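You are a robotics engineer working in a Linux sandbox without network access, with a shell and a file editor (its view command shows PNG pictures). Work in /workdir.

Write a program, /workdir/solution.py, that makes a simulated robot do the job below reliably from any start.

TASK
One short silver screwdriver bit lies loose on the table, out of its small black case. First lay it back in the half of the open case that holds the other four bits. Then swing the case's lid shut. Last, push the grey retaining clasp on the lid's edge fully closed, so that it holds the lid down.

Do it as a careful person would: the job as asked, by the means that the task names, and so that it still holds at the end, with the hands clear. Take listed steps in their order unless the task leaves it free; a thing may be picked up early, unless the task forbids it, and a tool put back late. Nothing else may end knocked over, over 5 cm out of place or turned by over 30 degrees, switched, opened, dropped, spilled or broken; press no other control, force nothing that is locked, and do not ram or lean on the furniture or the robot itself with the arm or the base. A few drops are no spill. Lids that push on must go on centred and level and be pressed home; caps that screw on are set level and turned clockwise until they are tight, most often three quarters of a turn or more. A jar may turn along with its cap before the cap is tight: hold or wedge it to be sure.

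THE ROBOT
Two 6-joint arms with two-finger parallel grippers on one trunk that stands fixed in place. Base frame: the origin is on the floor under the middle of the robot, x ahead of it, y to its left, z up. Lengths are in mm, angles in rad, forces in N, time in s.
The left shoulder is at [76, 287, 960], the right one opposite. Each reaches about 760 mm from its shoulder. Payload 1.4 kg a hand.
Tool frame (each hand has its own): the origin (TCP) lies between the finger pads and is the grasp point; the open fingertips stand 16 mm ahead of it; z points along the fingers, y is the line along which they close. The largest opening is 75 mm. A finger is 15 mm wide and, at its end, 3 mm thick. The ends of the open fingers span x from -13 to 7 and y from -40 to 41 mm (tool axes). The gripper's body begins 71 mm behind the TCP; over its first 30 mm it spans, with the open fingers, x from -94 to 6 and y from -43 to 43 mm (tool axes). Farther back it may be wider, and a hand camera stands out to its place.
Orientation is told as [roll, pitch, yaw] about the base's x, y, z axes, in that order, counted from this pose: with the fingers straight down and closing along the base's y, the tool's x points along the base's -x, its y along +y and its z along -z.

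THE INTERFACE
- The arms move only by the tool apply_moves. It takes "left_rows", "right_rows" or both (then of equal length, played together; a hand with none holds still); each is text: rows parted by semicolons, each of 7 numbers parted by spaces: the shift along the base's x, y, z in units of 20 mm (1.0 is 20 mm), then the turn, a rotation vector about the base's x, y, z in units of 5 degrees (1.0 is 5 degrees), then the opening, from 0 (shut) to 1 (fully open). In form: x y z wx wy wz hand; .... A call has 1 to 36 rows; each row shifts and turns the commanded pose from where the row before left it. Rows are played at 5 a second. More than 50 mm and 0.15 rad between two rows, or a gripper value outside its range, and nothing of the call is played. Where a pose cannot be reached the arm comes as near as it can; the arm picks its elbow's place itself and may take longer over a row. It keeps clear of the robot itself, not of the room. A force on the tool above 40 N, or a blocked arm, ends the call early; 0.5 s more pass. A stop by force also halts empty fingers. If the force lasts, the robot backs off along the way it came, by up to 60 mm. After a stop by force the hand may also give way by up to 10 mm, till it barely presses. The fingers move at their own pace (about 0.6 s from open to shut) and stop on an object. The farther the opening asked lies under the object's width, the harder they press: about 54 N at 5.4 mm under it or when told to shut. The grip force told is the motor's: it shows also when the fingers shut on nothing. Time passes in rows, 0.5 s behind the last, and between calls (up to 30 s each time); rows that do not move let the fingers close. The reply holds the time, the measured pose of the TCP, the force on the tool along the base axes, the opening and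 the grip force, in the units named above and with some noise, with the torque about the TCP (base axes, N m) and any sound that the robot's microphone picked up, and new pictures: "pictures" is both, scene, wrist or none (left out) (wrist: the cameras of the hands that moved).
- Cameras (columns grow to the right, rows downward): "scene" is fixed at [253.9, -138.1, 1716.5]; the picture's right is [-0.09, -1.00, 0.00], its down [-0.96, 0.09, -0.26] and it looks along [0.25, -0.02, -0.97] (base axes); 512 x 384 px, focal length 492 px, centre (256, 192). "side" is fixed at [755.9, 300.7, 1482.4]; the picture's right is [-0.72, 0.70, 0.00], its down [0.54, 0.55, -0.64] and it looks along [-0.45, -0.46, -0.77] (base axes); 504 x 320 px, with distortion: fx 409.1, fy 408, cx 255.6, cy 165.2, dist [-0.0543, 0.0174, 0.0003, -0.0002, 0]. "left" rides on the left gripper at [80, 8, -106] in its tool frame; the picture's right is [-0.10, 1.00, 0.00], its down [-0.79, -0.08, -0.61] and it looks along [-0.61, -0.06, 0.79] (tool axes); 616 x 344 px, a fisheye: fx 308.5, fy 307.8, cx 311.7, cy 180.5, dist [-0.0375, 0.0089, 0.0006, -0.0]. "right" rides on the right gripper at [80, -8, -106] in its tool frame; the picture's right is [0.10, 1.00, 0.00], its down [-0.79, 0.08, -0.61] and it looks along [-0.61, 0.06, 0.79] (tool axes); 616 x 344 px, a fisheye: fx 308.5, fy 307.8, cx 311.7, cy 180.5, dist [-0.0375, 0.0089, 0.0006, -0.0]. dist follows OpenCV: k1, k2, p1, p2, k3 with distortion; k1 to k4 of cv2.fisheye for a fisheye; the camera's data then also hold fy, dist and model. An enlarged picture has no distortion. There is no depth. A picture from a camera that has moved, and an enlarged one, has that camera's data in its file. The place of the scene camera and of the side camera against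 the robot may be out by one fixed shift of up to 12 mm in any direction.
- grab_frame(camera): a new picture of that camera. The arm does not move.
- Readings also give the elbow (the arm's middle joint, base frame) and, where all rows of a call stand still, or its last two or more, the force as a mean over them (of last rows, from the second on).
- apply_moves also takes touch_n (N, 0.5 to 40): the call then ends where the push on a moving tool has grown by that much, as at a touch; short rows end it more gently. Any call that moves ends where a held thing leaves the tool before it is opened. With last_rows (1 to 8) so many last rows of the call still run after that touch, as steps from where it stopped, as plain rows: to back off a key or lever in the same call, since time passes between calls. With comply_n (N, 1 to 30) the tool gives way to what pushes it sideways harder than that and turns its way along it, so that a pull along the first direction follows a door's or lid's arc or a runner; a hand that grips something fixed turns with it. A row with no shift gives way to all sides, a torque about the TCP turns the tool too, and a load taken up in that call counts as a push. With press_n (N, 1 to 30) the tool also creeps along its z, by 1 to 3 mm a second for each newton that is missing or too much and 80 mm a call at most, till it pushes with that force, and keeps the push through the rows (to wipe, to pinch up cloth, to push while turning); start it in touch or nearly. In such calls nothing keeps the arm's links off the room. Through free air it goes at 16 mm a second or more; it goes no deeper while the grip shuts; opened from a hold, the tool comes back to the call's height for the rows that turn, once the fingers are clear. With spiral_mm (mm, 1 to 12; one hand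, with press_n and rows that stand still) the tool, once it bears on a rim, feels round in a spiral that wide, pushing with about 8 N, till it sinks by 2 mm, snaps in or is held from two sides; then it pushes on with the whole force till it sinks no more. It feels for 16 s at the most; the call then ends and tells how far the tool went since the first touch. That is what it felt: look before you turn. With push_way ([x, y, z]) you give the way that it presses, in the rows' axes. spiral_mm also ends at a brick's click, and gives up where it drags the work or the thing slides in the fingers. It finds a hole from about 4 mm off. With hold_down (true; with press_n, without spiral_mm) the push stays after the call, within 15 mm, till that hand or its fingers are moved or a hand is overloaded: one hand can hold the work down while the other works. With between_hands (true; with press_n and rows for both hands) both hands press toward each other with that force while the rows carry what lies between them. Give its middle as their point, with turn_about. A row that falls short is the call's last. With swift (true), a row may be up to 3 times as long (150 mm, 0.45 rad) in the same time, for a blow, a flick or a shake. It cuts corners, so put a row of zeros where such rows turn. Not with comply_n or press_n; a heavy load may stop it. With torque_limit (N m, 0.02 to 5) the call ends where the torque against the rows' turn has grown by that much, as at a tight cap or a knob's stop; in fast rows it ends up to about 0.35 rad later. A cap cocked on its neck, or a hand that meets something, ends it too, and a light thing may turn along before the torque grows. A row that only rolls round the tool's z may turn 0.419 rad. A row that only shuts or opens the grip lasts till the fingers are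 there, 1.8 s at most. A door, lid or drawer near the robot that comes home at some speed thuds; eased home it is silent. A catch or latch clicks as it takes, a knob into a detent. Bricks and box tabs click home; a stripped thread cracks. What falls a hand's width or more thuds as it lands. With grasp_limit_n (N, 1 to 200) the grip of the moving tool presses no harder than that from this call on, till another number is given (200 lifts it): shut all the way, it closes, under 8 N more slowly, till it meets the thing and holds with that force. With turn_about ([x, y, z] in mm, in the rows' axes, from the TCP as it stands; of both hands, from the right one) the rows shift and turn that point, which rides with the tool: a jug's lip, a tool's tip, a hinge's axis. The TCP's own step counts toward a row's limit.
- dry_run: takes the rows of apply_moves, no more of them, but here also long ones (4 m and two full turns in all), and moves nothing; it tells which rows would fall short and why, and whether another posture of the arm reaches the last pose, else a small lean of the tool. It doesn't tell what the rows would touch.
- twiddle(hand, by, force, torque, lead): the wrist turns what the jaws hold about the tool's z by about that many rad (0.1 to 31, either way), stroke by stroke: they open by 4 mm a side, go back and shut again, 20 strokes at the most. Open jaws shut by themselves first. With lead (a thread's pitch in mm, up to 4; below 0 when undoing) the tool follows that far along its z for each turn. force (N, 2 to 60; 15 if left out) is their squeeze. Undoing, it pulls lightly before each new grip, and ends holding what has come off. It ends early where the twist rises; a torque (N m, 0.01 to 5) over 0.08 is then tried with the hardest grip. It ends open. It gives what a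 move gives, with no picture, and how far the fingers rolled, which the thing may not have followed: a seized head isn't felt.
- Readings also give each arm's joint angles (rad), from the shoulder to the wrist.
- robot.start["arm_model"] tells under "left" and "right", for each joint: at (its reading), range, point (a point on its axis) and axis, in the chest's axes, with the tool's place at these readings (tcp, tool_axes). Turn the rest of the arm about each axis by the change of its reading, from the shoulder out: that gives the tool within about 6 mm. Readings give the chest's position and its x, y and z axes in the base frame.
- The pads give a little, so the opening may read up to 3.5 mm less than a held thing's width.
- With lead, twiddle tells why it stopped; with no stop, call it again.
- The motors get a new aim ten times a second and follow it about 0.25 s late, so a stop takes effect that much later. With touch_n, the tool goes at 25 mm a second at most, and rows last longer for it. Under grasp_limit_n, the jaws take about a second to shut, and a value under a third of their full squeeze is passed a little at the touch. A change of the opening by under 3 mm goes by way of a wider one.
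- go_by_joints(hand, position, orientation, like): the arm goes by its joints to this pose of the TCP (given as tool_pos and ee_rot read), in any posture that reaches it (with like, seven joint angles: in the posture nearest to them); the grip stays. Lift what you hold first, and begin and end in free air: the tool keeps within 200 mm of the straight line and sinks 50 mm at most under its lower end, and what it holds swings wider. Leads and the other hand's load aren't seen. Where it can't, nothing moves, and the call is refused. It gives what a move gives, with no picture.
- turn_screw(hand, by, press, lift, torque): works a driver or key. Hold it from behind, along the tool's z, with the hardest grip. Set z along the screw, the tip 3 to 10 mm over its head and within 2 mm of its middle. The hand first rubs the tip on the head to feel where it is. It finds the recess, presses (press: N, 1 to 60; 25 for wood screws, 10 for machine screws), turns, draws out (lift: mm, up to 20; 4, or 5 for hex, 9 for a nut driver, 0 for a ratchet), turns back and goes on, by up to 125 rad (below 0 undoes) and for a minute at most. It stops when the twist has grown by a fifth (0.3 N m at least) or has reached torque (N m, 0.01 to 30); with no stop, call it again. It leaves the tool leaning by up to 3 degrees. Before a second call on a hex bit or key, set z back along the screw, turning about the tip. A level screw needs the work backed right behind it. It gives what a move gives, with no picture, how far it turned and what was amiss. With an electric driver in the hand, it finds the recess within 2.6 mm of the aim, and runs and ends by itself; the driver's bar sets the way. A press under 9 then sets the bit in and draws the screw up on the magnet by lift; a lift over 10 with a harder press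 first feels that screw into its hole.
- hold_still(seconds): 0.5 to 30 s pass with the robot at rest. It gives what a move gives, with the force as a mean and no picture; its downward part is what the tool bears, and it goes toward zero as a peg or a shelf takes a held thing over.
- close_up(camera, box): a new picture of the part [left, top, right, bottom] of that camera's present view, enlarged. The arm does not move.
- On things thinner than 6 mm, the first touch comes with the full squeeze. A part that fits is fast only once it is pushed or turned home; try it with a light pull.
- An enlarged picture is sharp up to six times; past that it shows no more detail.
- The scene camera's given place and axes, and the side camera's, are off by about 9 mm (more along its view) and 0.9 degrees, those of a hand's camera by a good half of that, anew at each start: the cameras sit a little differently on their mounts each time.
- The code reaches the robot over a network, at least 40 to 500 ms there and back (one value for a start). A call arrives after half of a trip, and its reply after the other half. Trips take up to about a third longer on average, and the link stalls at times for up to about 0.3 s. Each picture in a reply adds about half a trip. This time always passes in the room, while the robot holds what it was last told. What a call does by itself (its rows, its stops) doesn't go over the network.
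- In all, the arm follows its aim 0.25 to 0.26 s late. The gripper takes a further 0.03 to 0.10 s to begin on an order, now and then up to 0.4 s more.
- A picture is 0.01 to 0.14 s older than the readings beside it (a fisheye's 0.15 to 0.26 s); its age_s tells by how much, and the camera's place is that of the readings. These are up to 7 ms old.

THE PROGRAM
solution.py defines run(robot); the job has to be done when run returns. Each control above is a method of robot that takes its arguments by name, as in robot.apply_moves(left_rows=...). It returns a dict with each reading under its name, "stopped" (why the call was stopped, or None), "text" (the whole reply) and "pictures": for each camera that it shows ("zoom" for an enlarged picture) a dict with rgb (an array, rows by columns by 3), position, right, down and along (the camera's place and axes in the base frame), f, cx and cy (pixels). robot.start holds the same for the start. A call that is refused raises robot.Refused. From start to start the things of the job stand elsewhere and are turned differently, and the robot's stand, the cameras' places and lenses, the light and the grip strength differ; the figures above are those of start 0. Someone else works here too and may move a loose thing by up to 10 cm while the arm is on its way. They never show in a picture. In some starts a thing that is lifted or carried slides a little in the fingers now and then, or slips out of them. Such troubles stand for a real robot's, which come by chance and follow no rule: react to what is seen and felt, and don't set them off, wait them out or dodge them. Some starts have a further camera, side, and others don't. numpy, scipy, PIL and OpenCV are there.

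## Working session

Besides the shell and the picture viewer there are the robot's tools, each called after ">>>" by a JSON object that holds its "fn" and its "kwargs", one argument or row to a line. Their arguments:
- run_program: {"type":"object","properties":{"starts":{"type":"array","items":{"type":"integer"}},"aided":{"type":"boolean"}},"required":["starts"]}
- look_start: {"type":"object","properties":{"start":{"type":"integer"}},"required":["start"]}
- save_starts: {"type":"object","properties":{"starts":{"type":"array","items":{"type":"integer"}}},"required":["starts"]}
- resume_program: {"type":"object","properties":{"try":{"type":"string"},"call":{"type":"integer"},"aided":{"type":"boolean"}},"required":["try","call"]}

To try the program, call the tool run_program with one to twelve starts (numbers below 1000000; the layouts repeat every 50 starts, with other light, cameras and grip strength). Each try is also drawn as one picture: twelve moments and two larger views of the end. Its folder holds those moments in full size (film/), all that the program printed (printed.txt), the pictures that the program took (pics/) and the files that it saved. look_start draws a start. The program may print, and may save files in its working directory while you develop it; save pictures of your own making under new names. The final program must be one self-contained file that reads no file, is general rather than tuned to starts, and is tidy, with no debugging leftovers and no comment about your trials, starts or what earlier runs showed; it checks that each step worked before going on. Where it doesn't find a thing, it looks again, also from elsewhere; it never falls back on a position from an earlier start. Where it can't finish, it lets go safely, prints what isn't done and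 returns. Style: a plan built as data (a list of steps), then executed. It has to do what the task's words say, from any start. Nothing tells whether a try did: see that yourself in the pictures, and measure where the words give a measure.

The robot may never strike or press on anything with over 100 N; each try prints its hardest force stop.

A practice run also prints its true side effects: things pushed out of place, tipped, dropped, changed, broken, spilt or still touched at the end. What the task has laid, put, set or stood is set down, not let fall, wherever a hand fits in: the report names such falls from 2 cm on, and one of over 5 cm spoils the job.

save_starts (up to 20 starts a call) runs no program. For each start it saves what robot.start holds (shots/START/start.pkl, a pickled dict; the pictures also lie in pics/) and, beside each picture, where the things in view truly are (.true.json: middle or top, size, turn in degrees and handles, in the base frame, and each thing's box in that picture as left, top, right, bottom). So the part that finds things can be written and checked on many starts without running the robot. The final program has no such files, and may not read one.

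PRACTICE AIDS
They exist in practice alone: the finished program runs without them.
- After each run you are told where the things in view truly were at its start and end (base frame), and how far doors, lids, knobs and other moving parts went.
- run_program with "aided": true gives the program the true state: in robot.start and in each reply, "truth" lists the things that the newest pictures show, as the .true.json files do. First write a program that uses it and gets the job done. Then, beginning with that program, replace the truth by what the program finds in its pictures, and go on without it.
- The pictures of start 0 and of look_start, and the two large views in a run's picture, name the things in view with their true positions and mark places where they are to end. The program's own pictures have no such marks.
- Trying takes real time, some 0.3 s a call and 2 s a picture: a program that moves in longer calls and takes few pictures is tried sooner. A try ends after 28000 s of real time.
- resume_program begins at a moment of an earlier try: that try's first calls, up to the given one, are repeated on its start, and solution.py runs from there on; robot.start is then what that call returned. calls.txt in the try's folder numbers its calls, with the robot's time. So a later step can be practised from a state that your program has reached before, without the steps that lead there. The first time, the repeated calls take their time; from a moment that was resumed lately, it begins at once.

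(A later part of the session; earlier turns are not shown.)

>>> {"fn": "run_program", "kwargs": {
  "starts": [132,102,7],
  "aided": true
}}

```text
start 132: the program ran to its end; ended at 162 s after 95 calls; force stops 0; side effects: none; picture: runs/024_start132/film.png
truly, at the start (base frame, mm): narrow slotted bit middle [426.0, -7.0, 803.0], turned 77.0 degrees; bit case top [550.0, 50.0, 803.0], turned -90.0 degrees; bit case lid middle [550.0, 119.0, 805.0], turned to -0.0 degrees (shut 180.0, open 0.0); bit case clasp middle [550.0, 164.0, 815.0], turned to -0.0 degrees (shut 90.0, open 0.0); small cross-head bit middle [535.0, 50.0, 807.0], turned -90.0 degrees; wide slotted bit middle [550.0, 50.0, 807.0], turned -90.0 degrees; bit case middle [550.0, 48.0, 809.0], turned -90.0 degrees; large cross-head bit middle [565.0, 50.0, 807.0], turned -90.0 degrees; hex bit middle [580.0, 50.0, 807.0], turned -90.0 degrees
truly, at the end (base frame, mm): narrow slotted bit middle [521.0, 50.0, 807.0], turned 92.0 degrees; bit case top [550.0, 50.0, 803.0], turned -90.0 degrees; bit case lid middle [550.0, 50.0, 831.0], turned to 180.0 degrees (shut 180.0, open 0.0); bit case clasp middle [550.0, 15.0, 810.0], turned to 90.0 degrees (shut 90.0, open 0.0); sanding block middle [680.0, 510.0, 815.0], turned -10.0 degrees; small cross-head bit middle [535.0, 50.0, 807.0], turned -90.0 degrees; ash test board middle [740.0, 370.0, 821.0], turned 0.0 degrees; wide slotted bit middle [550.0, 50.0, 807.0], turned -90.0 degrees; bit case middle [550.0, 48.0, 809.0], turned -90.0 degrees; large cross-head bit middle [565.0, 50.0, 807.0], turned -90.0 degrees; hex bit middle [580.0, 50.0, 807.0], turned -90.0 degrees; guitar tone knob middle [720.0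, -233.0, 853.0], turned to 150.0 degrees (shut 0.0, open 300.0); guitar volume knob middle [748.0, -249.0, 853.0], turned to 0.0 degrees (shut 0.0, open 300.0); pickup selector switch middle [778.0, -263.0, 858.0], turned to -28.0 degrees (shut -28.0, open 28.0)
truly, parts that move: bit case lid turns from 180 (shut) to 0 (open) degrees: -0 at the start, -0 to 180 on the way, 180 at the end; bit case clasp turns from 90 (shut) to 0 (open) degrees: -0 at the start, -0 to 90.3 on the way, 90 at the end; guitar tone knob turns from 0 (shut) to 300 (open) degrees: 150 at the start, 150 to 150 on the way, 150 at the end; guitar volume knob turns from 0 (shut) to 300 (open) degrees: 0 at the start, 0 to 0 on the way, 0 at the end; pickup selector switch turns from -28 (shut) to 28 (open) degrees: -28 at the start, -28 to -28 on the way, -28 at the end
swing the lid shut: test: stop at 108
! 70 None ['heard: thud']
Done: the bit is in the case, the lid is shut and the clasp is closed.

start 102: the program ran to its end; ended at 171 s after 134 calls; force stops 0; side effects: none; picture: runs/024_start102/film.png
truly, at the start (base frame, mm): narrow slotted bit middle [471.0, -227.0, 803.0], turned 137.0 degrees; bit case top [550.0, 0.0, 803.0], turned -90.0 degrees; bit case lid middle [550.0, 69.0, 805.0], turned to -0.0 degrees (shut 180.0, open 0.0); bit case clasp middle [550.0, 114.0, 815.0], turned to -0.0 degrees (shut 90.0, open 0.0); small cross-head bit middle [535.0, 0.0, 807.0], turned -90.0 degrees; wide slotted bit middle [550.0, 0.0, 807.0], turned -90.0 degrees; bit case middle [550.0, -2.0, 809.0], turned -90.0 degrees; large cross-head bit middle [565.0, 0.0, 807.0], turned -90.0 degrees; hex bit middle [580.0, 0.0, 807.0], turned -90.0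 degrees
truly, at the end (base frame, mm): narrow slotted bit middle [512.0, -1.0, 807.0], turned -89.0 degrees; bit case top [540.0, -4.0, 803.0], turned -89.0 degrees; bit case lid middle [540.0, -4.0, 831.0], turned to 180.0 degrees (shut 180.0, open 0.0); bit case clasp middle [541.0, -39.0, 810.0], turned to 90.0 degrees (shut 90.0, open 0.0); sanding block middle [680.0, 460.0, 815.0], turned -10.0 degrees; ash test board middle [740.0, 320.0, 821.0], turned 0.0 degrees; guitar tone knob middle [720.0, -283.0, 853.0], turned to 150.0 degrees (shut 0.0, open 300.0); guitar volume knob middle [748.0, -299.0, 853.0], turned to 0.0 degrees (shut 0.0, open 300.0); bit case middle [540.0, -6.0, 809.0], turned -89.0 degrees; yellow felt pad middle [770.0, 540.0, 823.0], turned -90.0 degrees
truly, parts that move: bit case lid turns from 180 (shut) to 0 (open) degrees: -0 at the start, -0 to 180 on the way, 180 at the end; bit case clasp turns from 90 (shut) to 0 (open) degrees: -0 at the start, -0 to 90 on the way, 90 at the end; guitar tone knob turns from 0 (shut) to 300 (open) degrees: 150 at the start, 150 to 150 on the way, 150 at the end; guitar volume knob turns from 0 (shut) to 300 (open) degrees: 0 at the start, 0 to 0 on the way, 0 at the end; pickup selector switch turns from -28 (shut) to 28 (open) degrees: -28 at the start, -28 to -28 on the way, -28 at the end; neck pickup slides from -3 (shut) to 2 (open) mm: -0 at the start, -0 to -0 on the way, -0 at the end
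swing the lid shut: test: stop at 108
! 104 None ['heard: thud']
Done: the bit is in the case, the lid is shut and the clasp is closed.

start 7: the program ran to its end; ended at 244 s after 173 calls; force stops 0; side effects: none; picture: runs/024_start7/film.png
truly, at the start (base frame, mm): narrow slotted bit middle [410.0, -292.0, 803.0], turned -160.0 degrees; bit case top [450.0, -50.0, 803.0], turned -90.0 degrees; bit case lid middle [450.0, 19.0, 805.0], turned to -0.0 degrees (shut 180.0, open 0.0); bit case clasp middle [450.0, 64.0, 815.0], turned to -0.0 degrees (shut 90.0, open 0.0); small cross-head bit middle [435.0, -50.0, 807.0], turned -90.0 degrees; wide slotted bit middle [450.0, -50.0, 807.0], turned -90.0 degrees; bit case middle [450.0, -52.0, 809.0], turned -90.0 degrees; large cross-head bit middle [465.0, -50.0, 807.0], turned -90.0 degrees; hex bit middle [480.0, -50.0, 807.0], turned -90.0 degrees; guitar tone knob middle [620.0, -333.0, 853.0], turned to 150.0 degrees (shut 0.0, open 300.0); guitar volume knob middle [648.0, -349.0, 853.0], turned to 0.0 degrees (shut 0.0, open 300.0)
truly, at the end (base frame, mm): narrow slotted bit middle [434.0, -32.0, 807.0], turned -94.0 degrees; bit case top [466.0, -35.0, 803.0], turned -95.0 degrees; bit case lid middle [466.0, -35.0, 831.0], turned to 180.0 degrees (shut 180.0, open 0.0); bit case clasp middle [463.0, -69.0, 810.0], turned to 90.0 degrees (shut 90.0, open 0.0); sanding block middle [580.0, 410.0, 815.0], turned -10.0 degrees; guitar tone knob middle [620.0, -333.0, 853.0], turned to 150.0 degrees (shut 0.0, open 300.0); guitar volume knob middle [648.0, -349.0, 853.0], turned to 0.0 degrees (shut 0.0, open 300.0); ash test board middle [640.0, 270.0, 821.0], turned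 0.0 degrees; pickup selector switch middle [677.0, -363.0, 858.0], turned to -28.0 degrees (shut -28.0, open 28.0); yellow felt pad middle [670.0, 490.0, 823.0], turned -90.0 degrees; white felt pad middle [750.0, 400.0, 823.0], turned -90.0 degrees; bit case middle [466.0, -36.0, 809.0], turned -95.0 degrees; small cross-head bit middle [451.0, -33.0, 807.0], turned -95.0 degrees; wide slotted bit middle [466.0, -34.0, 807.0], turned -95.0 degrees; large cross-head bit middle [481.0, -36.0, 807.0], turned -95.0 degrees; hex bit middle [496.0, -37.0, 807.0], turned -95.0 degrees
truly, parts that move: bit case lid turns from 180 (shut) to 0 (open) degrees: -0 at the start, -0 to 180 on the way, 180 at the end; bit case clasp turns from 90 (shut) to 0 (open) degrees: -0 at the start, -0 to 90.3 on the way, 90 at the end; guitar tone knob turns from 0 (shut) to 300 (open) degrees: 150 at the start, 150 to 150 on the way, 150 at the end; guitar volume knob turns from 0 (shut) to 300 (open) degrees: 0 at the start, 0 to 0 on the way, 0 at the end; pickup selector switch turns from -28 (shut) to 28 (open) degrees: -28 at the start, -28 to -28 on the way, -28 at the end
swing the lid shut: test: stop at 108
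swing the lid shut: test: stop on catcher
Done: the bit is in the case, the lid is shut and the clasp is closed.
```

```bash
cd /workdir && for s in 132 102 7; do echo == $s; awk '/STEP swing/{p=1} p' runs/024_start$s/dbg.txt | grep -E "TRUE|STEP|fit|^swing|slant" | sed 's/\.0\b//g' | cut -c1-100; done | head -120
```

```text
== 132
STEP swing the lid shut
  slant right -25
  slant left 10
  TRUE stage 50 lid 46.3 clasp 3.4 case [550, 50, 803] -90 0
  TRUE stage 85 lid 85.1 clasp 3.5 case [550, 50, 803] -90 0
  TRUE stage 108 lid 106.4 clasp 3.9 case [550, 50, 803] -90 0
  TRUE nudged lid 136.5 clasp 2.3 case [550, 50, 803] -90 0
swing the lid shut: test: stop at 108
  fit 0.88 173 lid 175 clasp 7 [541.5  55.1 781.2] yaw 0
  TRUE review lid 180 clasp 0.2 case [550, 50, 803] -90 0
STEP push the clasp closed
  slant left 15
  slant right -25
  TRUE pushed lid 180 clasp 90 case [550, 50, 803] -90 0
  fit 0.86 150 lid 180 clasp 88 [541.4  55.  785.8] yaw 0
  TRUE review lid 180 clasp 90 case [550, 50, 803] -90 0
== 102
STEP swing the lid shut
  slant right -10
  slant left 5
  TRUE stage 50 lid 49 clasp 4.6 case [540, -4, 803] -89 0
  TRUE stage 85 lid 83.5 clasp 5 case [540, -4, 803] -89 0
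  TRUE stage 108 lid 106.7 clasp 5.2 case [540, -4, 803] -89 0
  TRUE nudged lid 136.8 clasp 3.6 case [540, -4, 803] -89 0
swing the lid shut: test: stop at 108
  fit 0.78 160 lid 180 clasp -1 [550.1  -2.  792. ] yaw 1
  TRUE review lid 180 clasp 1.9 case [540, -4, 803] -90 0
STEP push the clasp closed
  slant left 15
  slant right -15
  TRUE pushed lid 180 clasp 90 case [541, -4, 803] -89 0
  fit 0.82 148 lid 180 clasp 82 [550.   -1.8 791.5] yaw 1
  TRUE review lid 180 clasp 90 case [540, -4, 803] -89 0
== 7
STEP swing the lid shut
  slant right 0
  slant left 0
  TRUE stage 50 lid 45.2 clasp 5.4 case [450, -52, 803] -90 0
  TRUE stage 85 lid 83.7 clasp 5.5 case [450, -52, 803] -90 0
  TRUE stage 108 lid 107.2 clasp 5.5 case [450, -52, 803] -90 0
swing the lid shut: test: stop at 108
  fit 1.00 258 lid 0 clasp 8 [454.7 -53.7 800. ] yaw -1
  TRUE review lid 0 clasp 7.4 case [451, -52, 803] -91 0
STEP swing the lid shut
  slant right 0
  slant left 0
  TRUE stage 50 lid 43 clasp 20.3 case [451, -53, 803] -91 0
  TRUE stage 85 lid 82.5 clasp 22.7 case [452, -53, 803] -91 0
  TRUE stage 108 lid 102.3 clasp 23.5 case [452, -53, 803] -91 0
  TRUE stage 128 lid 132.4 clasp 22.6 case [452, -53, 803] -91 0
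swing the lid shut: test: stop on catcher
  fit 1.00 259 lid 0 clasp 16 [469.1 -38.5 800.6] yaw -7
  TRUE review lid -0 clasp 23.6 case [466, -36, 803] -96 0
STEP swing the lid shut
  slant right 0
  slant left 0
  TRUE stage 50 lid 44.9 clasp 28.5 case [466, -37, 803] -96 0
  TRUE stage 85 lid 81.9 clasp 34.1 case [466, -37, 803] -96 0
  TRUE stage 108 lid 104.4 clasp 35.5 case [466, -37, 803] -96 0
  TRUE stage 128 lid 131.9 clasp 35 case [466, -37, 803] -96 0
  TRUE lowered lid 180 clasp 35.2 case [466, -35, 803] -95 0
  fit 0.90 178 lid 180 clasp 24 [470.  -35.7 796.7] yaw -6
  TRUE review lid 180 clasp 35.2 case [466, -35, 803] -95 0
STEP push the clasp closed
  slant left 0
  slant right 0
  TRUE no click yet [ 23.8 -37.1   7.3] lid 180 clasp 77.4 case [466, -35, 803] -95 0
  TRUE pushed lid 180 clasp 90 case [466, -35, 803] -95 0
  fit 0.92 167 lid 180 clasp 87 [469.3 -36.3 798.9] yaw -5
  TRUE review lid 180 clasp 90 case [466, -35, 803] -95 0
```

```bash
cd /workdir && cat mk.sh && wc -l src/*.py && ls runs | tail -20
```

```text
#!/bin/bash
# mk.sh experiment.py : build a dev solution
cat src/[a-y]_*.py dev/wrap.py "$@" > solution.py && python3 -m py_compile solution.py
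  132 src/a_geom.py
  333 src/b_vis.py
  256 src/c_arm.py
  496 src/d_job.py
 1217 total
020_start128
020_start129
020_start130
020_start131
021_start132
021_start133
021_start134
021_start135
021_start136
021_start137
021_start138
021_start139
022_start10
022_start16
022_start4
023_start132
023_start15
024_start102
024_start132
024_start7
```

```bash
cd /workdir && cat src/a_geom.py src/b_vis.py
```

```text
"""Lay the loose bit in its case, swing the lid shut and push the clasp closed.

The arms' readings are off by millimetres and degrees, so every close move is aimed
by the hand's own camera: a model of the case is fitted to its outline in the picture,
and the camera is tied to the hand by the fingertips that it sees.

Case frame: origin on the table under the middle of the half with the bits, x along
the hinge, y toward the open lid, z up. Poses are 4 x 4 matrices; lengths are in mm.
"""
from collections import Counter, namedtuple
from functools import lru_cache
from itertools import product

import cv2
import numpy as np
from scipy import ndimage
from scipy.optimize import least_squares
from scipy.spatial.transform import Rotation

TABLE_Z = 800.0
HINGE = np.array([0.0, 34.6, 17.7])
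CLASP_PIVOT = np.array([0.0, 103.5, 15.0])      # with the lid open
SLOTS = (-30.0, -15.0, 0.0, 15.0, 30.0)         # x of the five slots
TOP_X, TOP_Y = np.arange(-100, 101), np.arange(-85, 156)
BIT_RADIUS = 3.2
SHAFT_TO_MIDDLE = 8.0                           # from the middle of the silver shaft to that of the bit
FULL_OPENING = 75.0
TIP = np.array([0.0, 0.0, 16.0])                # middle of the fingers' ends, tool frame
FINGERS_DOWN = np.diag([-1.0, 1.0, -1.0])
X, Y, Z = np.eye(3)


class Trouble(Exception):
    """A step did not work, or a thing was not found."""


# ---------------------------------------------------------------- geometry

def unit(v):
    return v / np.linalg.norm(v, axis=-1, keepdims=True)


def turn(rotvec):
    return Rotation.from_rotvec(rotvec).as_matrix()


def spin(axis, degrees):
    return turn(np.asarray(axis) * np.radians(degrees))


def rotvec_of(rot):
    return Rotation.from_matrix(rot).as_rotvec()


def pose(rot=np.eye(3), at=(0, 0, 0)):
    frame = np.eye(4)
    frame[:3, :3], frame[:3, 3] = rot, at
    return frame


def inverse(frame):
    return pose(frame[:3, :3].T, -frame[:3, :3].T @ frame[:3, 3])


def apply(frame, points):
    return np.asarray(points, float) @ frame[:3, :3].T + frame[:3, 3]


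def about(point, rot):
    return pose(rot, point - rot @ point)


def shifted(frame, shift):
    return pose(at=shift) @ frame


def heading(v):
    return np.degrees(np.arctan2(v[1], v[0]))


def angle_between(a, b):
    return np.degrees(np.linalg.norm(rotvec_of(a[:3, :3] @ b[:3, :3].T)))


def grid(xs, ys):
    return np.dstack([*np.meshgrid(xs, ys), np.zeros((len(ys), len(xs)))])


def prism(x0, x1, y0, y1, z0, z1, corner=0.0):
    """The vertices of a box, its upright edges rounded by `corner`."""
    cuts = ((corner, 0), (0.3 * corner, 0.3 * corner), (0, corner)) if corner else ((0, 0),)
    return np.array([(x + sx * a, y + sy * b, z)
                     for x, sx in ((x0, 1), (x1, -1)) for y, sy in ((y0, 1), (y1, -1))
                     for a, b in cuts for z in (z0, z1)], float)


def shell(y0, y1):
    """One half of the case, with its chamfered foot."""
    return np.r_[prism(-52.5, 52.5, y0, y1, 1.7, 17.6, 4.1), prism(-50.9, 50.9, y0 + 1.6, y1 - 1.6, 0, 0, 3.3)[::2]]


BASE, LID = shell(-33.0, 33.0), shell(36.3, 102.3)
CLASP = prism(-27, 27, 102.5, 123.5, 14.2, 15.8)
CATCH = prism(-15, 15, -37, -32, 8, 11.7)
KNUCKLES = prism(-40, 40, 32, 37.2, 15.5, 20)
CAMERA_STALK = prism(0, 100, -20, 20, -135, -85)     # tool frame


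def lid_frame(lid):
    return about(HINGE, spin(X, lid))


def clasp_frame(lid, clasp):
    return lid_frame(lid) @ about(CLASP_PIVOT, spin(X, clasp))


def case_solids(lid, clasp):
    """The case as convex solids, for these angles (degrees from open) of lid and clasp."""
    return [BASE, apply(lid_frame(lid), LID), apply(clasp_frame(lid, clasp), CLASP),
            CATCH, KNUCKLES]


def hand_solids(opening):
    """The fingers and the gripper's body as convex solids in the tool frame."""
    solids = [prism(-94, 12, -60, 60, -100, -62)]
    sections = ((16, -5, 5, 2.5), (-10, -22, 6, 7.5), (-62, -75, 8, 32))   # z, back, front, thickness
    for side in (-1, 1):
        for pair in (sections[:2], sections[1:]):
            solids.append(np.array([(x, side * (opening / 2 + y), z) for z, back, front, thick in pair
                                    for x in (back, front) for y in (0, thick)], float))
    return solids


# ---------------------------------------------------------------- pictures

class View:
    """A picture with its camera, and its colours measured against the tan of the table.

    On the table, `light` and `warm` are 1 and `pale` is 0. `warm` is low on dark grey;
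    `pale` is 1 on any grey, and `silver` on bright grey alone. `free` is 0 where the
    robot's own hands are seen.
    """

    def __init__(self, picture, place=None):
        axes = np.array([picture['right'], picture['down'], picture['along']], float).T
        self.place = pose(Rotation.from_matrix(axes).as_matrix(), picture['position'])
        if place is not None:
            self.place = place
        self.focal = np.array([picture['f'], picture.get('fy', picture['f'])])
        self.centre = np.array([picture['cx'], picture['cy']]) - 0.5
        self.model, self.dist = picture.get('model'), picture.get('dist')
        self.rgb = picture['rgb'].astype(np.float32)
        self.size = np.array(self.rgb.shape[1::-1])
        red, green, blue = self.rgb.transpose(2, 0, 1)
        tan = (red - blue) * (green > 0.68 * red)
        table = np.median(self.rgb[tan >= 0.6 * max(np.percentile(tan, 92), 0)], 0) + 1
        red, self.light, blue = (self.rgb / table).transpose(2, 0, 1)
        self.warm = (red - 0.53 * blue) / 0.47
        self.pale = np.clip((blue - red) / (0.19 * (blue + red) + 0.05), -0.5, 1.2)
        self.odd = np.minimum(np.hypot(self.pale, 8 * (red - self.light) / (red + self.light + 0.2)), 1.2)
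        self.silver = self.pale.clip(0, 1) * self.light.clip(0, 1.2)
        self.free = np.ones(red.shape, np.float32)

    def _stretch(self, r):
        terms = self.dist if self.model == 'fisheye' else self.dist[:2]
        return 1 + sum(k * r ** (2 * i + 2) for i, k in enumerate(terms))

    def pixels(self, points):
        local = apply(inverse(self.place), points)
        flat = local[..., :2] / np.maximum(local[..., 2:], 1e-3)
        if self.model:
            r = np.maximum(np.linalg.norm(flat, axis=-1, keepdims=True), 1e-9)
            bent = np.arctan(r) if self.model == 'fisheye' else np.minimum(r, 1.2)
            flat = flat * (bent / r if self.model == 'fisheye' else 1) * self._stretch(bent)
        return flat * self.focal + self.centre

    def rays(self, pixels):
        flat = (np.asarray(pixels, float) - self.centre) / self.focal
        if self.model:
            r = bent = np.maximum(np.linalg.norm(flat, axis=-1, keepdims=True), 1e-9)
            for _ in range(6):
                bent = r / self._stretch(bent)
            flat = flat / r * (np.tan(np.minimum(bent, 1.5)) if self.model == 'fisheye' else bent)
        return unit(np.concatenate([flat, np.ones_like(flat[..., :1])], -1)) @ self.place[:3, :3].T

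    def sample(self, image, pixels, outside=0.0):
        return ndimage.map_coordinates(image, [pixels[..., 1], pixels[..., 0]], order=1, cval=outside)

    def redraw(self, image, frame, xs, ys):
        """The image on the plane z = 0 of a frame, with a column for each x and a row for each y."""
        return self.sample(image, self.pixels(apply(frame, grid(xs, ys))))

    def paint(self, solids, frame, shrink=1):
        """The picture of these solids as a mask."""
        mask = np.zeros(self.size[::-1] // shrink, np.uint8)
        for solid in solids:
            spots = np.clip((self.pixels(apply(frame, solid)) + 0.5) / shrink - 0.5, -5000, 5000)
            cv2.fillConvexPoly(mask, cv2.convexHull(np.round(spots).astype(np.int32)), 1)
        return mask

    def hide(self, solids, frame, margin):
        """Leave these solids, with a margin in mm around them, out of every search."""
        grow = margin * self.focal[0] / np.linalg.norm(frame[:3, 3] - self.place[:3, 3])
        self.free *= cv2.distanceTransform(1 - self.paint(solids, frame), cv2.DIST_L2, 3) > grow


def outline(view, solids, frame):
    """Spots on the solids' common outline, each as (solid, vertex, next vertex, fraction)."""
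    to_camera = inverse(view.place) @ frame
    depth = np.linalg.norm(to_camera[:3, 3])
    local = [apply(to_camera, solid) for solid in solids]
    flats = [(depth * v[:, :2] / np.maximum(v[:, 2:], 1)).astype(np.float32) for v in local]
    hulls = [cv2.convexHull(flat, returnPoints=False)[:, 0] for flat in flats]
    spots = []
    for k, hull in enumerate(hulls):
        for i, j in zip(hull, np.roll(hull, -1)):
            count = int(np.linalg.norm(flats[k][i] - flats[k][j]) / 1.8)
            if count >= 2:
                spots += [(k, i, j, (n + 0.5) / count) for n in range(count)]
    spots = np.array(spots)
    points, directions = spot_points(flats, spots)
    probes = points + normals(directions)
    keep = np.ones(len(spots), bool)
    for k, hull in enumerate(hulls):
        corners = flats[k][hull]
        beyond = ((probes[:, None] - corners) * normals(np.roll(corners, -1, 0) - corners)).sum(-1).max(1)
        keep &= (spots[:, 0] == k) | (beyond > 1)
    return spots[keep]


def normals(directions):
    return unit(np.c_[directions[:, 1], -directions[:, 0]])


def spot_points(solids, spots):
    """Where the spots of an outline lie, and the directions of their edges."""
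    first = np.cumsum([0] + [len(solid) for solid in solids])[spots[:, 0].astype(int)]
    vertices = np.concatenate(solids)
    a, b = vertices[first + spots[:, 1].astype(int)], vertices[first + spots[:, 2].astype(int)]
    return a + (b - a) * spots[:, 3:], unit(b - a)


def find_edges(view, solids, frame, reach):
    """For each visible spot of the outline, the step from grey to table within `reach` pixels."""
    spots = outline(view, solids, frame)
    points, directions = spot_points(solids, spots)
    at = view.pixels(apply(frame, points))
    along = unit(view.pixels(apply(frame, points + 0.1 * directions)) - at)
    out = normals(along)
    seen = view.sample(view.free, at) > 0.99
    spots, at, along, out = spots[seen], at[seen], along[seen], out[seen]
    steps = np.arange(-reach - 5, reach + 5.1, 0.5)
    line = at[:, None] + steps[:, None] * out[:, None]
    profile = np.mean([view.sample(view.warm, line + k * along[:, None], np.nan) for k in (-1.5, 0, 1.5)], 0)
    slope = 2 * ndimage.gaussian_filter1d(profile, 2, axis=1, order=1)[:, 10:-10]
    inside, outside = profile[:, 2:-18], profile[:, 18:-2]
    score = np.nan_to_num(slope) * (inside < 0.45) * (outside > np.maximum(0.22, 1.6 * inside))
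    rows, best = np.arange(len(at)), np.clip(score.argmax(1), 1, score.shape[1] - 2)
    before, peak, after = (np.nan_to_num(slope[rows, best + k]) for k in (-1, 0, 1))
    offset = steps[10 + best] + 0.5 * np.clip(0.5 * (before - after) / (before - 2 * peak + after - 1e-9), -1, 1)
    return spots, at + offset[:, None] * out, out, score[rows, best] > 0.025, offset


class Fit:
    """The case as fitted to one picture. `score` is the share of its outline that was met."""

    def __init__(self, frame, lid, clasp, score=0.0, count=0):
        self.frame, self.lid, self.clasp, self.score, self.count = frame, lid, clasp, score, count

    def solids(self):
        return case_solids(self.lid, self.clasp)


def refine_case(view, fit, reaches):
    """Pull the model's outline onto the edges in the picture. A lid that lies open or shut stays so."""
    start, middle = fit, np.array([0, 30.0, 10])
    scale = view.focal[0] / np.linalg.norm(apply(fit.frame, middle) - view.place[:3, 3])
    free_lid = fit.lid not in (0, 180)
    tilt = 5 if fit.lid > 160 else 1        # the outline of the shut case tells little of its tilt
    weights = np.array([tilt, tilt, 0.1, 0.03, 0.03, 0.03, 0.02, 0.15])

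    def varied(x):
        return Fit(start.frame @ shifted(about(middle, turn(np.radians(x[:3]))), x[3:6]),
                   start.lid + x[6] * free_lid, np.clip(start.clasp + x[7], -15, 95))

    def misses(x):
        trial = varied(x)
        points = apply(trial.frame, spot_points(trial.solids(), spots[found])[0])
        off = ((view.pixels(points) - edges[found]) * out[found]).sum(1)
        return np.r_[off * np.sqrt(trust), x * weights]

    x = np.zeros(8)
    for reach in reaches:
        spots, edges, out, found, offset = find_edges(view, fit.solids(), fit.frame, reach)
        if found.sum() < 25:
            return start
        for _ in range(3):
            trust = 1 / (1 + (offset[found] / (0.25 * reach)) ** 2)
            x = least_squares(misses, x, method='lm', max_nfev=40).x
            offset[found] = misses(x)[:-8] / np.sqrt(trust)
        fit = varied(x)
        if abs(x[5]) > 45:
            return start
    tolerance = max(1.2, 0.8 * scale)
    _, _, _, found, offset = find_edges(view, fit.solids(), fit.frame, int(tolerance) + 2)
    met = found & (np.abs(offset) < tolerance)
    fit.score, fit.count = met.sum() / max(len(met), 1), met.sum()
    return fit


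def align_case(view, fit, shrink=4, slack=45):
    """Slide, scale and turn the model's silhouette to where the picture is greyest."""
    grey = cv2.resize((1 - 2 * np.clip(view.warm, 0, 1)) * view.free, tuple(view.size // shrink),
                      interpolation=cv2.INTER_AREA)
    grey = np.pad(grey.astype(np.float32), slack)
    middle = np.mean([solid.mean(0) for solid in fit.solids()[:2]], 0)
    eye, band = view.place[:3, 3], np.ones((7, 7), np.uint8)
    best = (-np.inf,)
    for yaw, farther in product((-8, -4, 0, 4, 8), (-32, -16, 0, 16, 32)):
        frame = shifted(fit.frame @ about(middle, spin(Z, yaw)), farther * unit(apply(fit.frame, middle) - eye))
        mask = view.paint(fit.solids(), frame, shrink)
        template = (2.0 * mask - cv2.dilate(mask, band) - 0.8 * cv2.erode(mask, band)).astype(np.float32)
        match = cv2.matchTemplate(grey, template, cv2.TM_CCORR) / (np.abs(template).sum() + 1)
        _, value, _, corner = cv2.minMaxLoc(match)
        if value > best[0]:
            best = (value, frame, (np.array(corner) - slack) * shrink)
    _, frame, slide = best
    centre = apply(frame, middle)
    ray = view.rays(view.pixels(centre) + slide)
    return Fit(shifted(frame, eye + ray * np.linalg.norm(centre - eye) - centre), fit.lid, fit.clasp)


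def best_fit(view, guesses):
    """Fit the case near each guess, and search wider if it is near none."""
    def merit(fit):
        return fit.score * min(fit.count, 120)

    fits = [refine_case(view, guess, (12, 8, 5, 3)) for guess in guesses]
    if max(fits, key=merit).score < 0.85:
        fits += [refine_case(view, align_case(view, guess), (16, 12, 8, 5, 3, 3)) for guess in guesses]
    return max(fits, key=merit)


def finger_apex(view, guess, body):
    """The pixel of a finger's far end. `body` is a mask of about where that finger is."""
    labels, _ = ndimage.label(ndimage.gaussian_filter(view.warm, 0.7) < 0.55)
    per_mm = view.focal[0] / 143
    rows, cols = np.indices(labels.shape)
    near = (np.hypot(cols - guess[0], rows - guess[1]) < 18 * per_mm) & (labels > 0)
    if (near & body).sum() < 20:
        return None
    rows, cols = np.nonzero(near & (labels == np.bincount(labels[near & body]).argmax()))
    top = rows.min()
    cap, shoulder = rows <= top + 1.5 * per_mm, np.abs(rows - top - 5 * per_mm) <= 0.5
    if not shoulder.any() or not 3.5 < np.ptp(cols[shoulder]) / per_mm < 10:
        return None
    return np.array([cols[cap].mean(), rows[cap].mean()])


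def search(view, plane, reach, step, yaws, rate):
    """Redraw the picture on a plane, and find the place within `reach` and the yaw that `rate` likes best.

    `rate` is given mean(channel, x0, x1, y0, y1, default): the mean over a box round each place.
    """
    count = 2 * int((reach + 36) / step) + 1
    axis = (np.arange(count) - count // 2) * step
    spots = view.pixels(apply(plane, grid(axis, axis)))
    fine = np.linalg.norm(spots[count // 2, count // 2] - spots[count // 2, count // 2 + 1])
    layers = {name: cv2.remap(cv2.GaussianBlur(getattr(view, name) * view.free, (0, 0), 0.4 * fine),
                              spots.astype(np.float32), None, cv2.INTER_LINEAR)
              for name in ('warm', 'pale', 'light', 'odd', 'free')}
    pad = int(130 / step)
    best = (-np.inf, plane)
    for yaw in yaws:
        rotation = cv2.getRotationMatrix2D((count // 2, count // 2), yaw, 1)
        sums = {name: np.pad(cv2.integral(cv2.warpAffine(layer, rotation, (count, count)), sdepth=cv2.CV_32F),
                             pad, mode='edge') for name, layer in layers.items()}

        def mean(channel, x0, x1, y0, y1, default):
            c0, c1, r0, r1 = (pad + int(np.floor(v / step + 1)) for v in (x0, x1, y0, y1))
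            total, seen = (s[r1:r1 + count, c1:c1 + count] - s[r0:r0 + count, c1:c1 + count]
                           - s[r1:r1 + count, c0:c0 + count] + s[r0:r0 + count, c0:c0 + count]
                           for s in (sums[channel], sums['free']))
            return np.where(seen > 0.4 * (c1 - c0) * (r1 - r0), total / np.maximum(seen, 0.1), np.float32(default))

        score = cv2.GaussianBlur(rate(mean), (0, 0), 0.8) - 9 * (np.hypot(axis, axis[:, None]) > reach)
        row, col = np.unravel_index(score.argmax(), score.shape)
        if score[row, col] > best[0]:
            best = (score[row, col], plane @ pose(spin(Z, yaw)) @ pose(at=(axis[col], axis[row], 0)))
    return best


def rate_bit(mean):
    """A pale shaft and then a dark tip along +x, with bare table all round them."""
    sides = (-25, 25, 6.5, 10), (-25, 25, -10, -6.5), (-35, -30, -5, 5), (30, 35, -5, 5)
    clutter = np.max([mean('odd', *box, 0.2) for box in sides], 0) - 0.08
    ground = np.min([mean('light', *box, 0.85) for box in sides[:2] + sides[3:]], 0)
    shaft = np.minimum(mean('pale', -25, -8, -3, 3, 0), mean('pale', -8, 9, -3, 3, 0)) - clutter
    tip = 1 - mean('light', 9, 24, -2, 2, 1) / np.maximum(ground, 0.3)
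    return np.minimum(shaft, tip) + 0.4 * (shaft + tip) - 0.15 * mean('pale', -30, -25, -3, 3, 0) - clutter


def rate_bar(mean):
    """The bit from close by, where its sides mirror the table: a narrow grey bar."""
    def grey(*box):
        return 0.5 * mean('pale', *box, 0.0).clip(0, 1) - mean('warm', *box, 0.65)

    bar = sum(grey(x, x + 10, -1.5, 1.5) for x in range(-25, 25, 10)) / 5
    sides = np.maximum(grey(-25, 25, 3, 5.5), grey(-25, 25, -5.5, -3))
    ends = grey(19, 25, -1.5, 1.5) - grey(25, 31, -1.5, 1.5) + grey(-25, -19, -1.5, 1.5) - grey(-31, -25, -1.5, 1.5)
    return 0.6 * (bar - sides) + 0.2 * ends


def rate_case(far):
    """A dark slab that reaches from the front wall to y = `far`, with bare table round it."""
    def rate(mean):
        inside = np.max([mean('warm', x, x + 22, y, y + 20, 1) for x in (-46, 24) for y in (-27, far - 26)], 0)
        sides = (-72, -62, -33, far), (62, 72, -33, far), (-52, 52, -56, -44), (-52, 52, far + 10, far + 22)
        around = np.array([mean('warm', *box, 0.6).clip(0, 1) for box in sides])
        bits = mean('light', -36, 36, -14, 14, 0) - mean('light', -36, 36, far - 47, far - 19, 0)
        edge = mean('warm', -52, 52, -33, far, 1)
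        return (around.min(0) + around.mean(0) - np.abs(inside) - edge) / 2 + 0.3 * bits.clip(-0.3, 0.3)
    return rate


def shaft_middle(view, line):
    """Where along the x of this frame the bit's shaft has its middle, and how clearly its ends show."""
    xs = np.arange(-40, 40.1, 0.25)
    profile = view.redraw(view.silver, line, xs, np.arange(-1.5, 1.6, 0.25)).mean(0)
    rise = np.convolve(profile, np.r_[np.ones(10), 0, -np.ones(10)] / 10, 'same')
    rise[:10] = rise[-10:] = 0
    length = xs - xs[:, None]
    clearness = np.sqrt(np.outer(rise.clip(0), -rise.clip(None, 0))) * (np.abs(length - 35) < 3.6)
    first, last = np.unravel_index(clearness.argmax(), clearness.shape)
    return (xs[first] + xs[last]) / 2, clearness.max()


def top_view(view, frame):
    """How silvery the open case and its surroundings are, redrawn from above on TOP_X and TOP_Y."""
    return view.redraw(cv2.GaussianBlur(view.silver * view.free, (0, 0), 1), frame @ pose(at=10 * Z), TOP_X, TOP_Y)


def emptiest_slot(top):
    return min(SLOTS, key=lambda x: top[np.ix_(np.abs(TOP_Y) < 12, np.abs(TOP_X - x) < 5)].mean())


def new_shaft(before, top):
    """The shaft that a top view shows and an earlier one did not, as a pose in the case frame, or None."""
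    change = (top - cv2.dilate(before, np.ones((9, 5)))).clip(0)
    best, found = 0.15, None
    for yaw in range(0, 180, 3):
        along, across, _ = np.abs(grid(*[np.arange(-20, 21)] * 2) @ spin(Z, yaw)).transpose(2, 0, 1)
        bar = (17.5 - along).clip(0, 1) * (2.5 - across).clip(0, 1)
        score = cv2.filter2D(change, -1, bar / bar.sum(), borderType=cv2.BORDER_CONSTANT)
        row, col = np.unravel_index(score.argmax(), score.shape)
        if score[row, col] > best:
            best, found = score[row, col], pose(spin(Z, yaw), (TOP_X[col], TOP_Y[row], 0))
    print('  new shaft %.2f' % best, None if found is None else (found[:2, 3], round(heading(found[:3, 0]))))  #dbg
    return found


def on_table(view, point):
    """The point of the table that is seen in the same direction."""
    eye = view.place[:3, 3]
    return eye + (point - eye) * (TABLE_Z - eye[2]) / (point[2] - eye[2])
```

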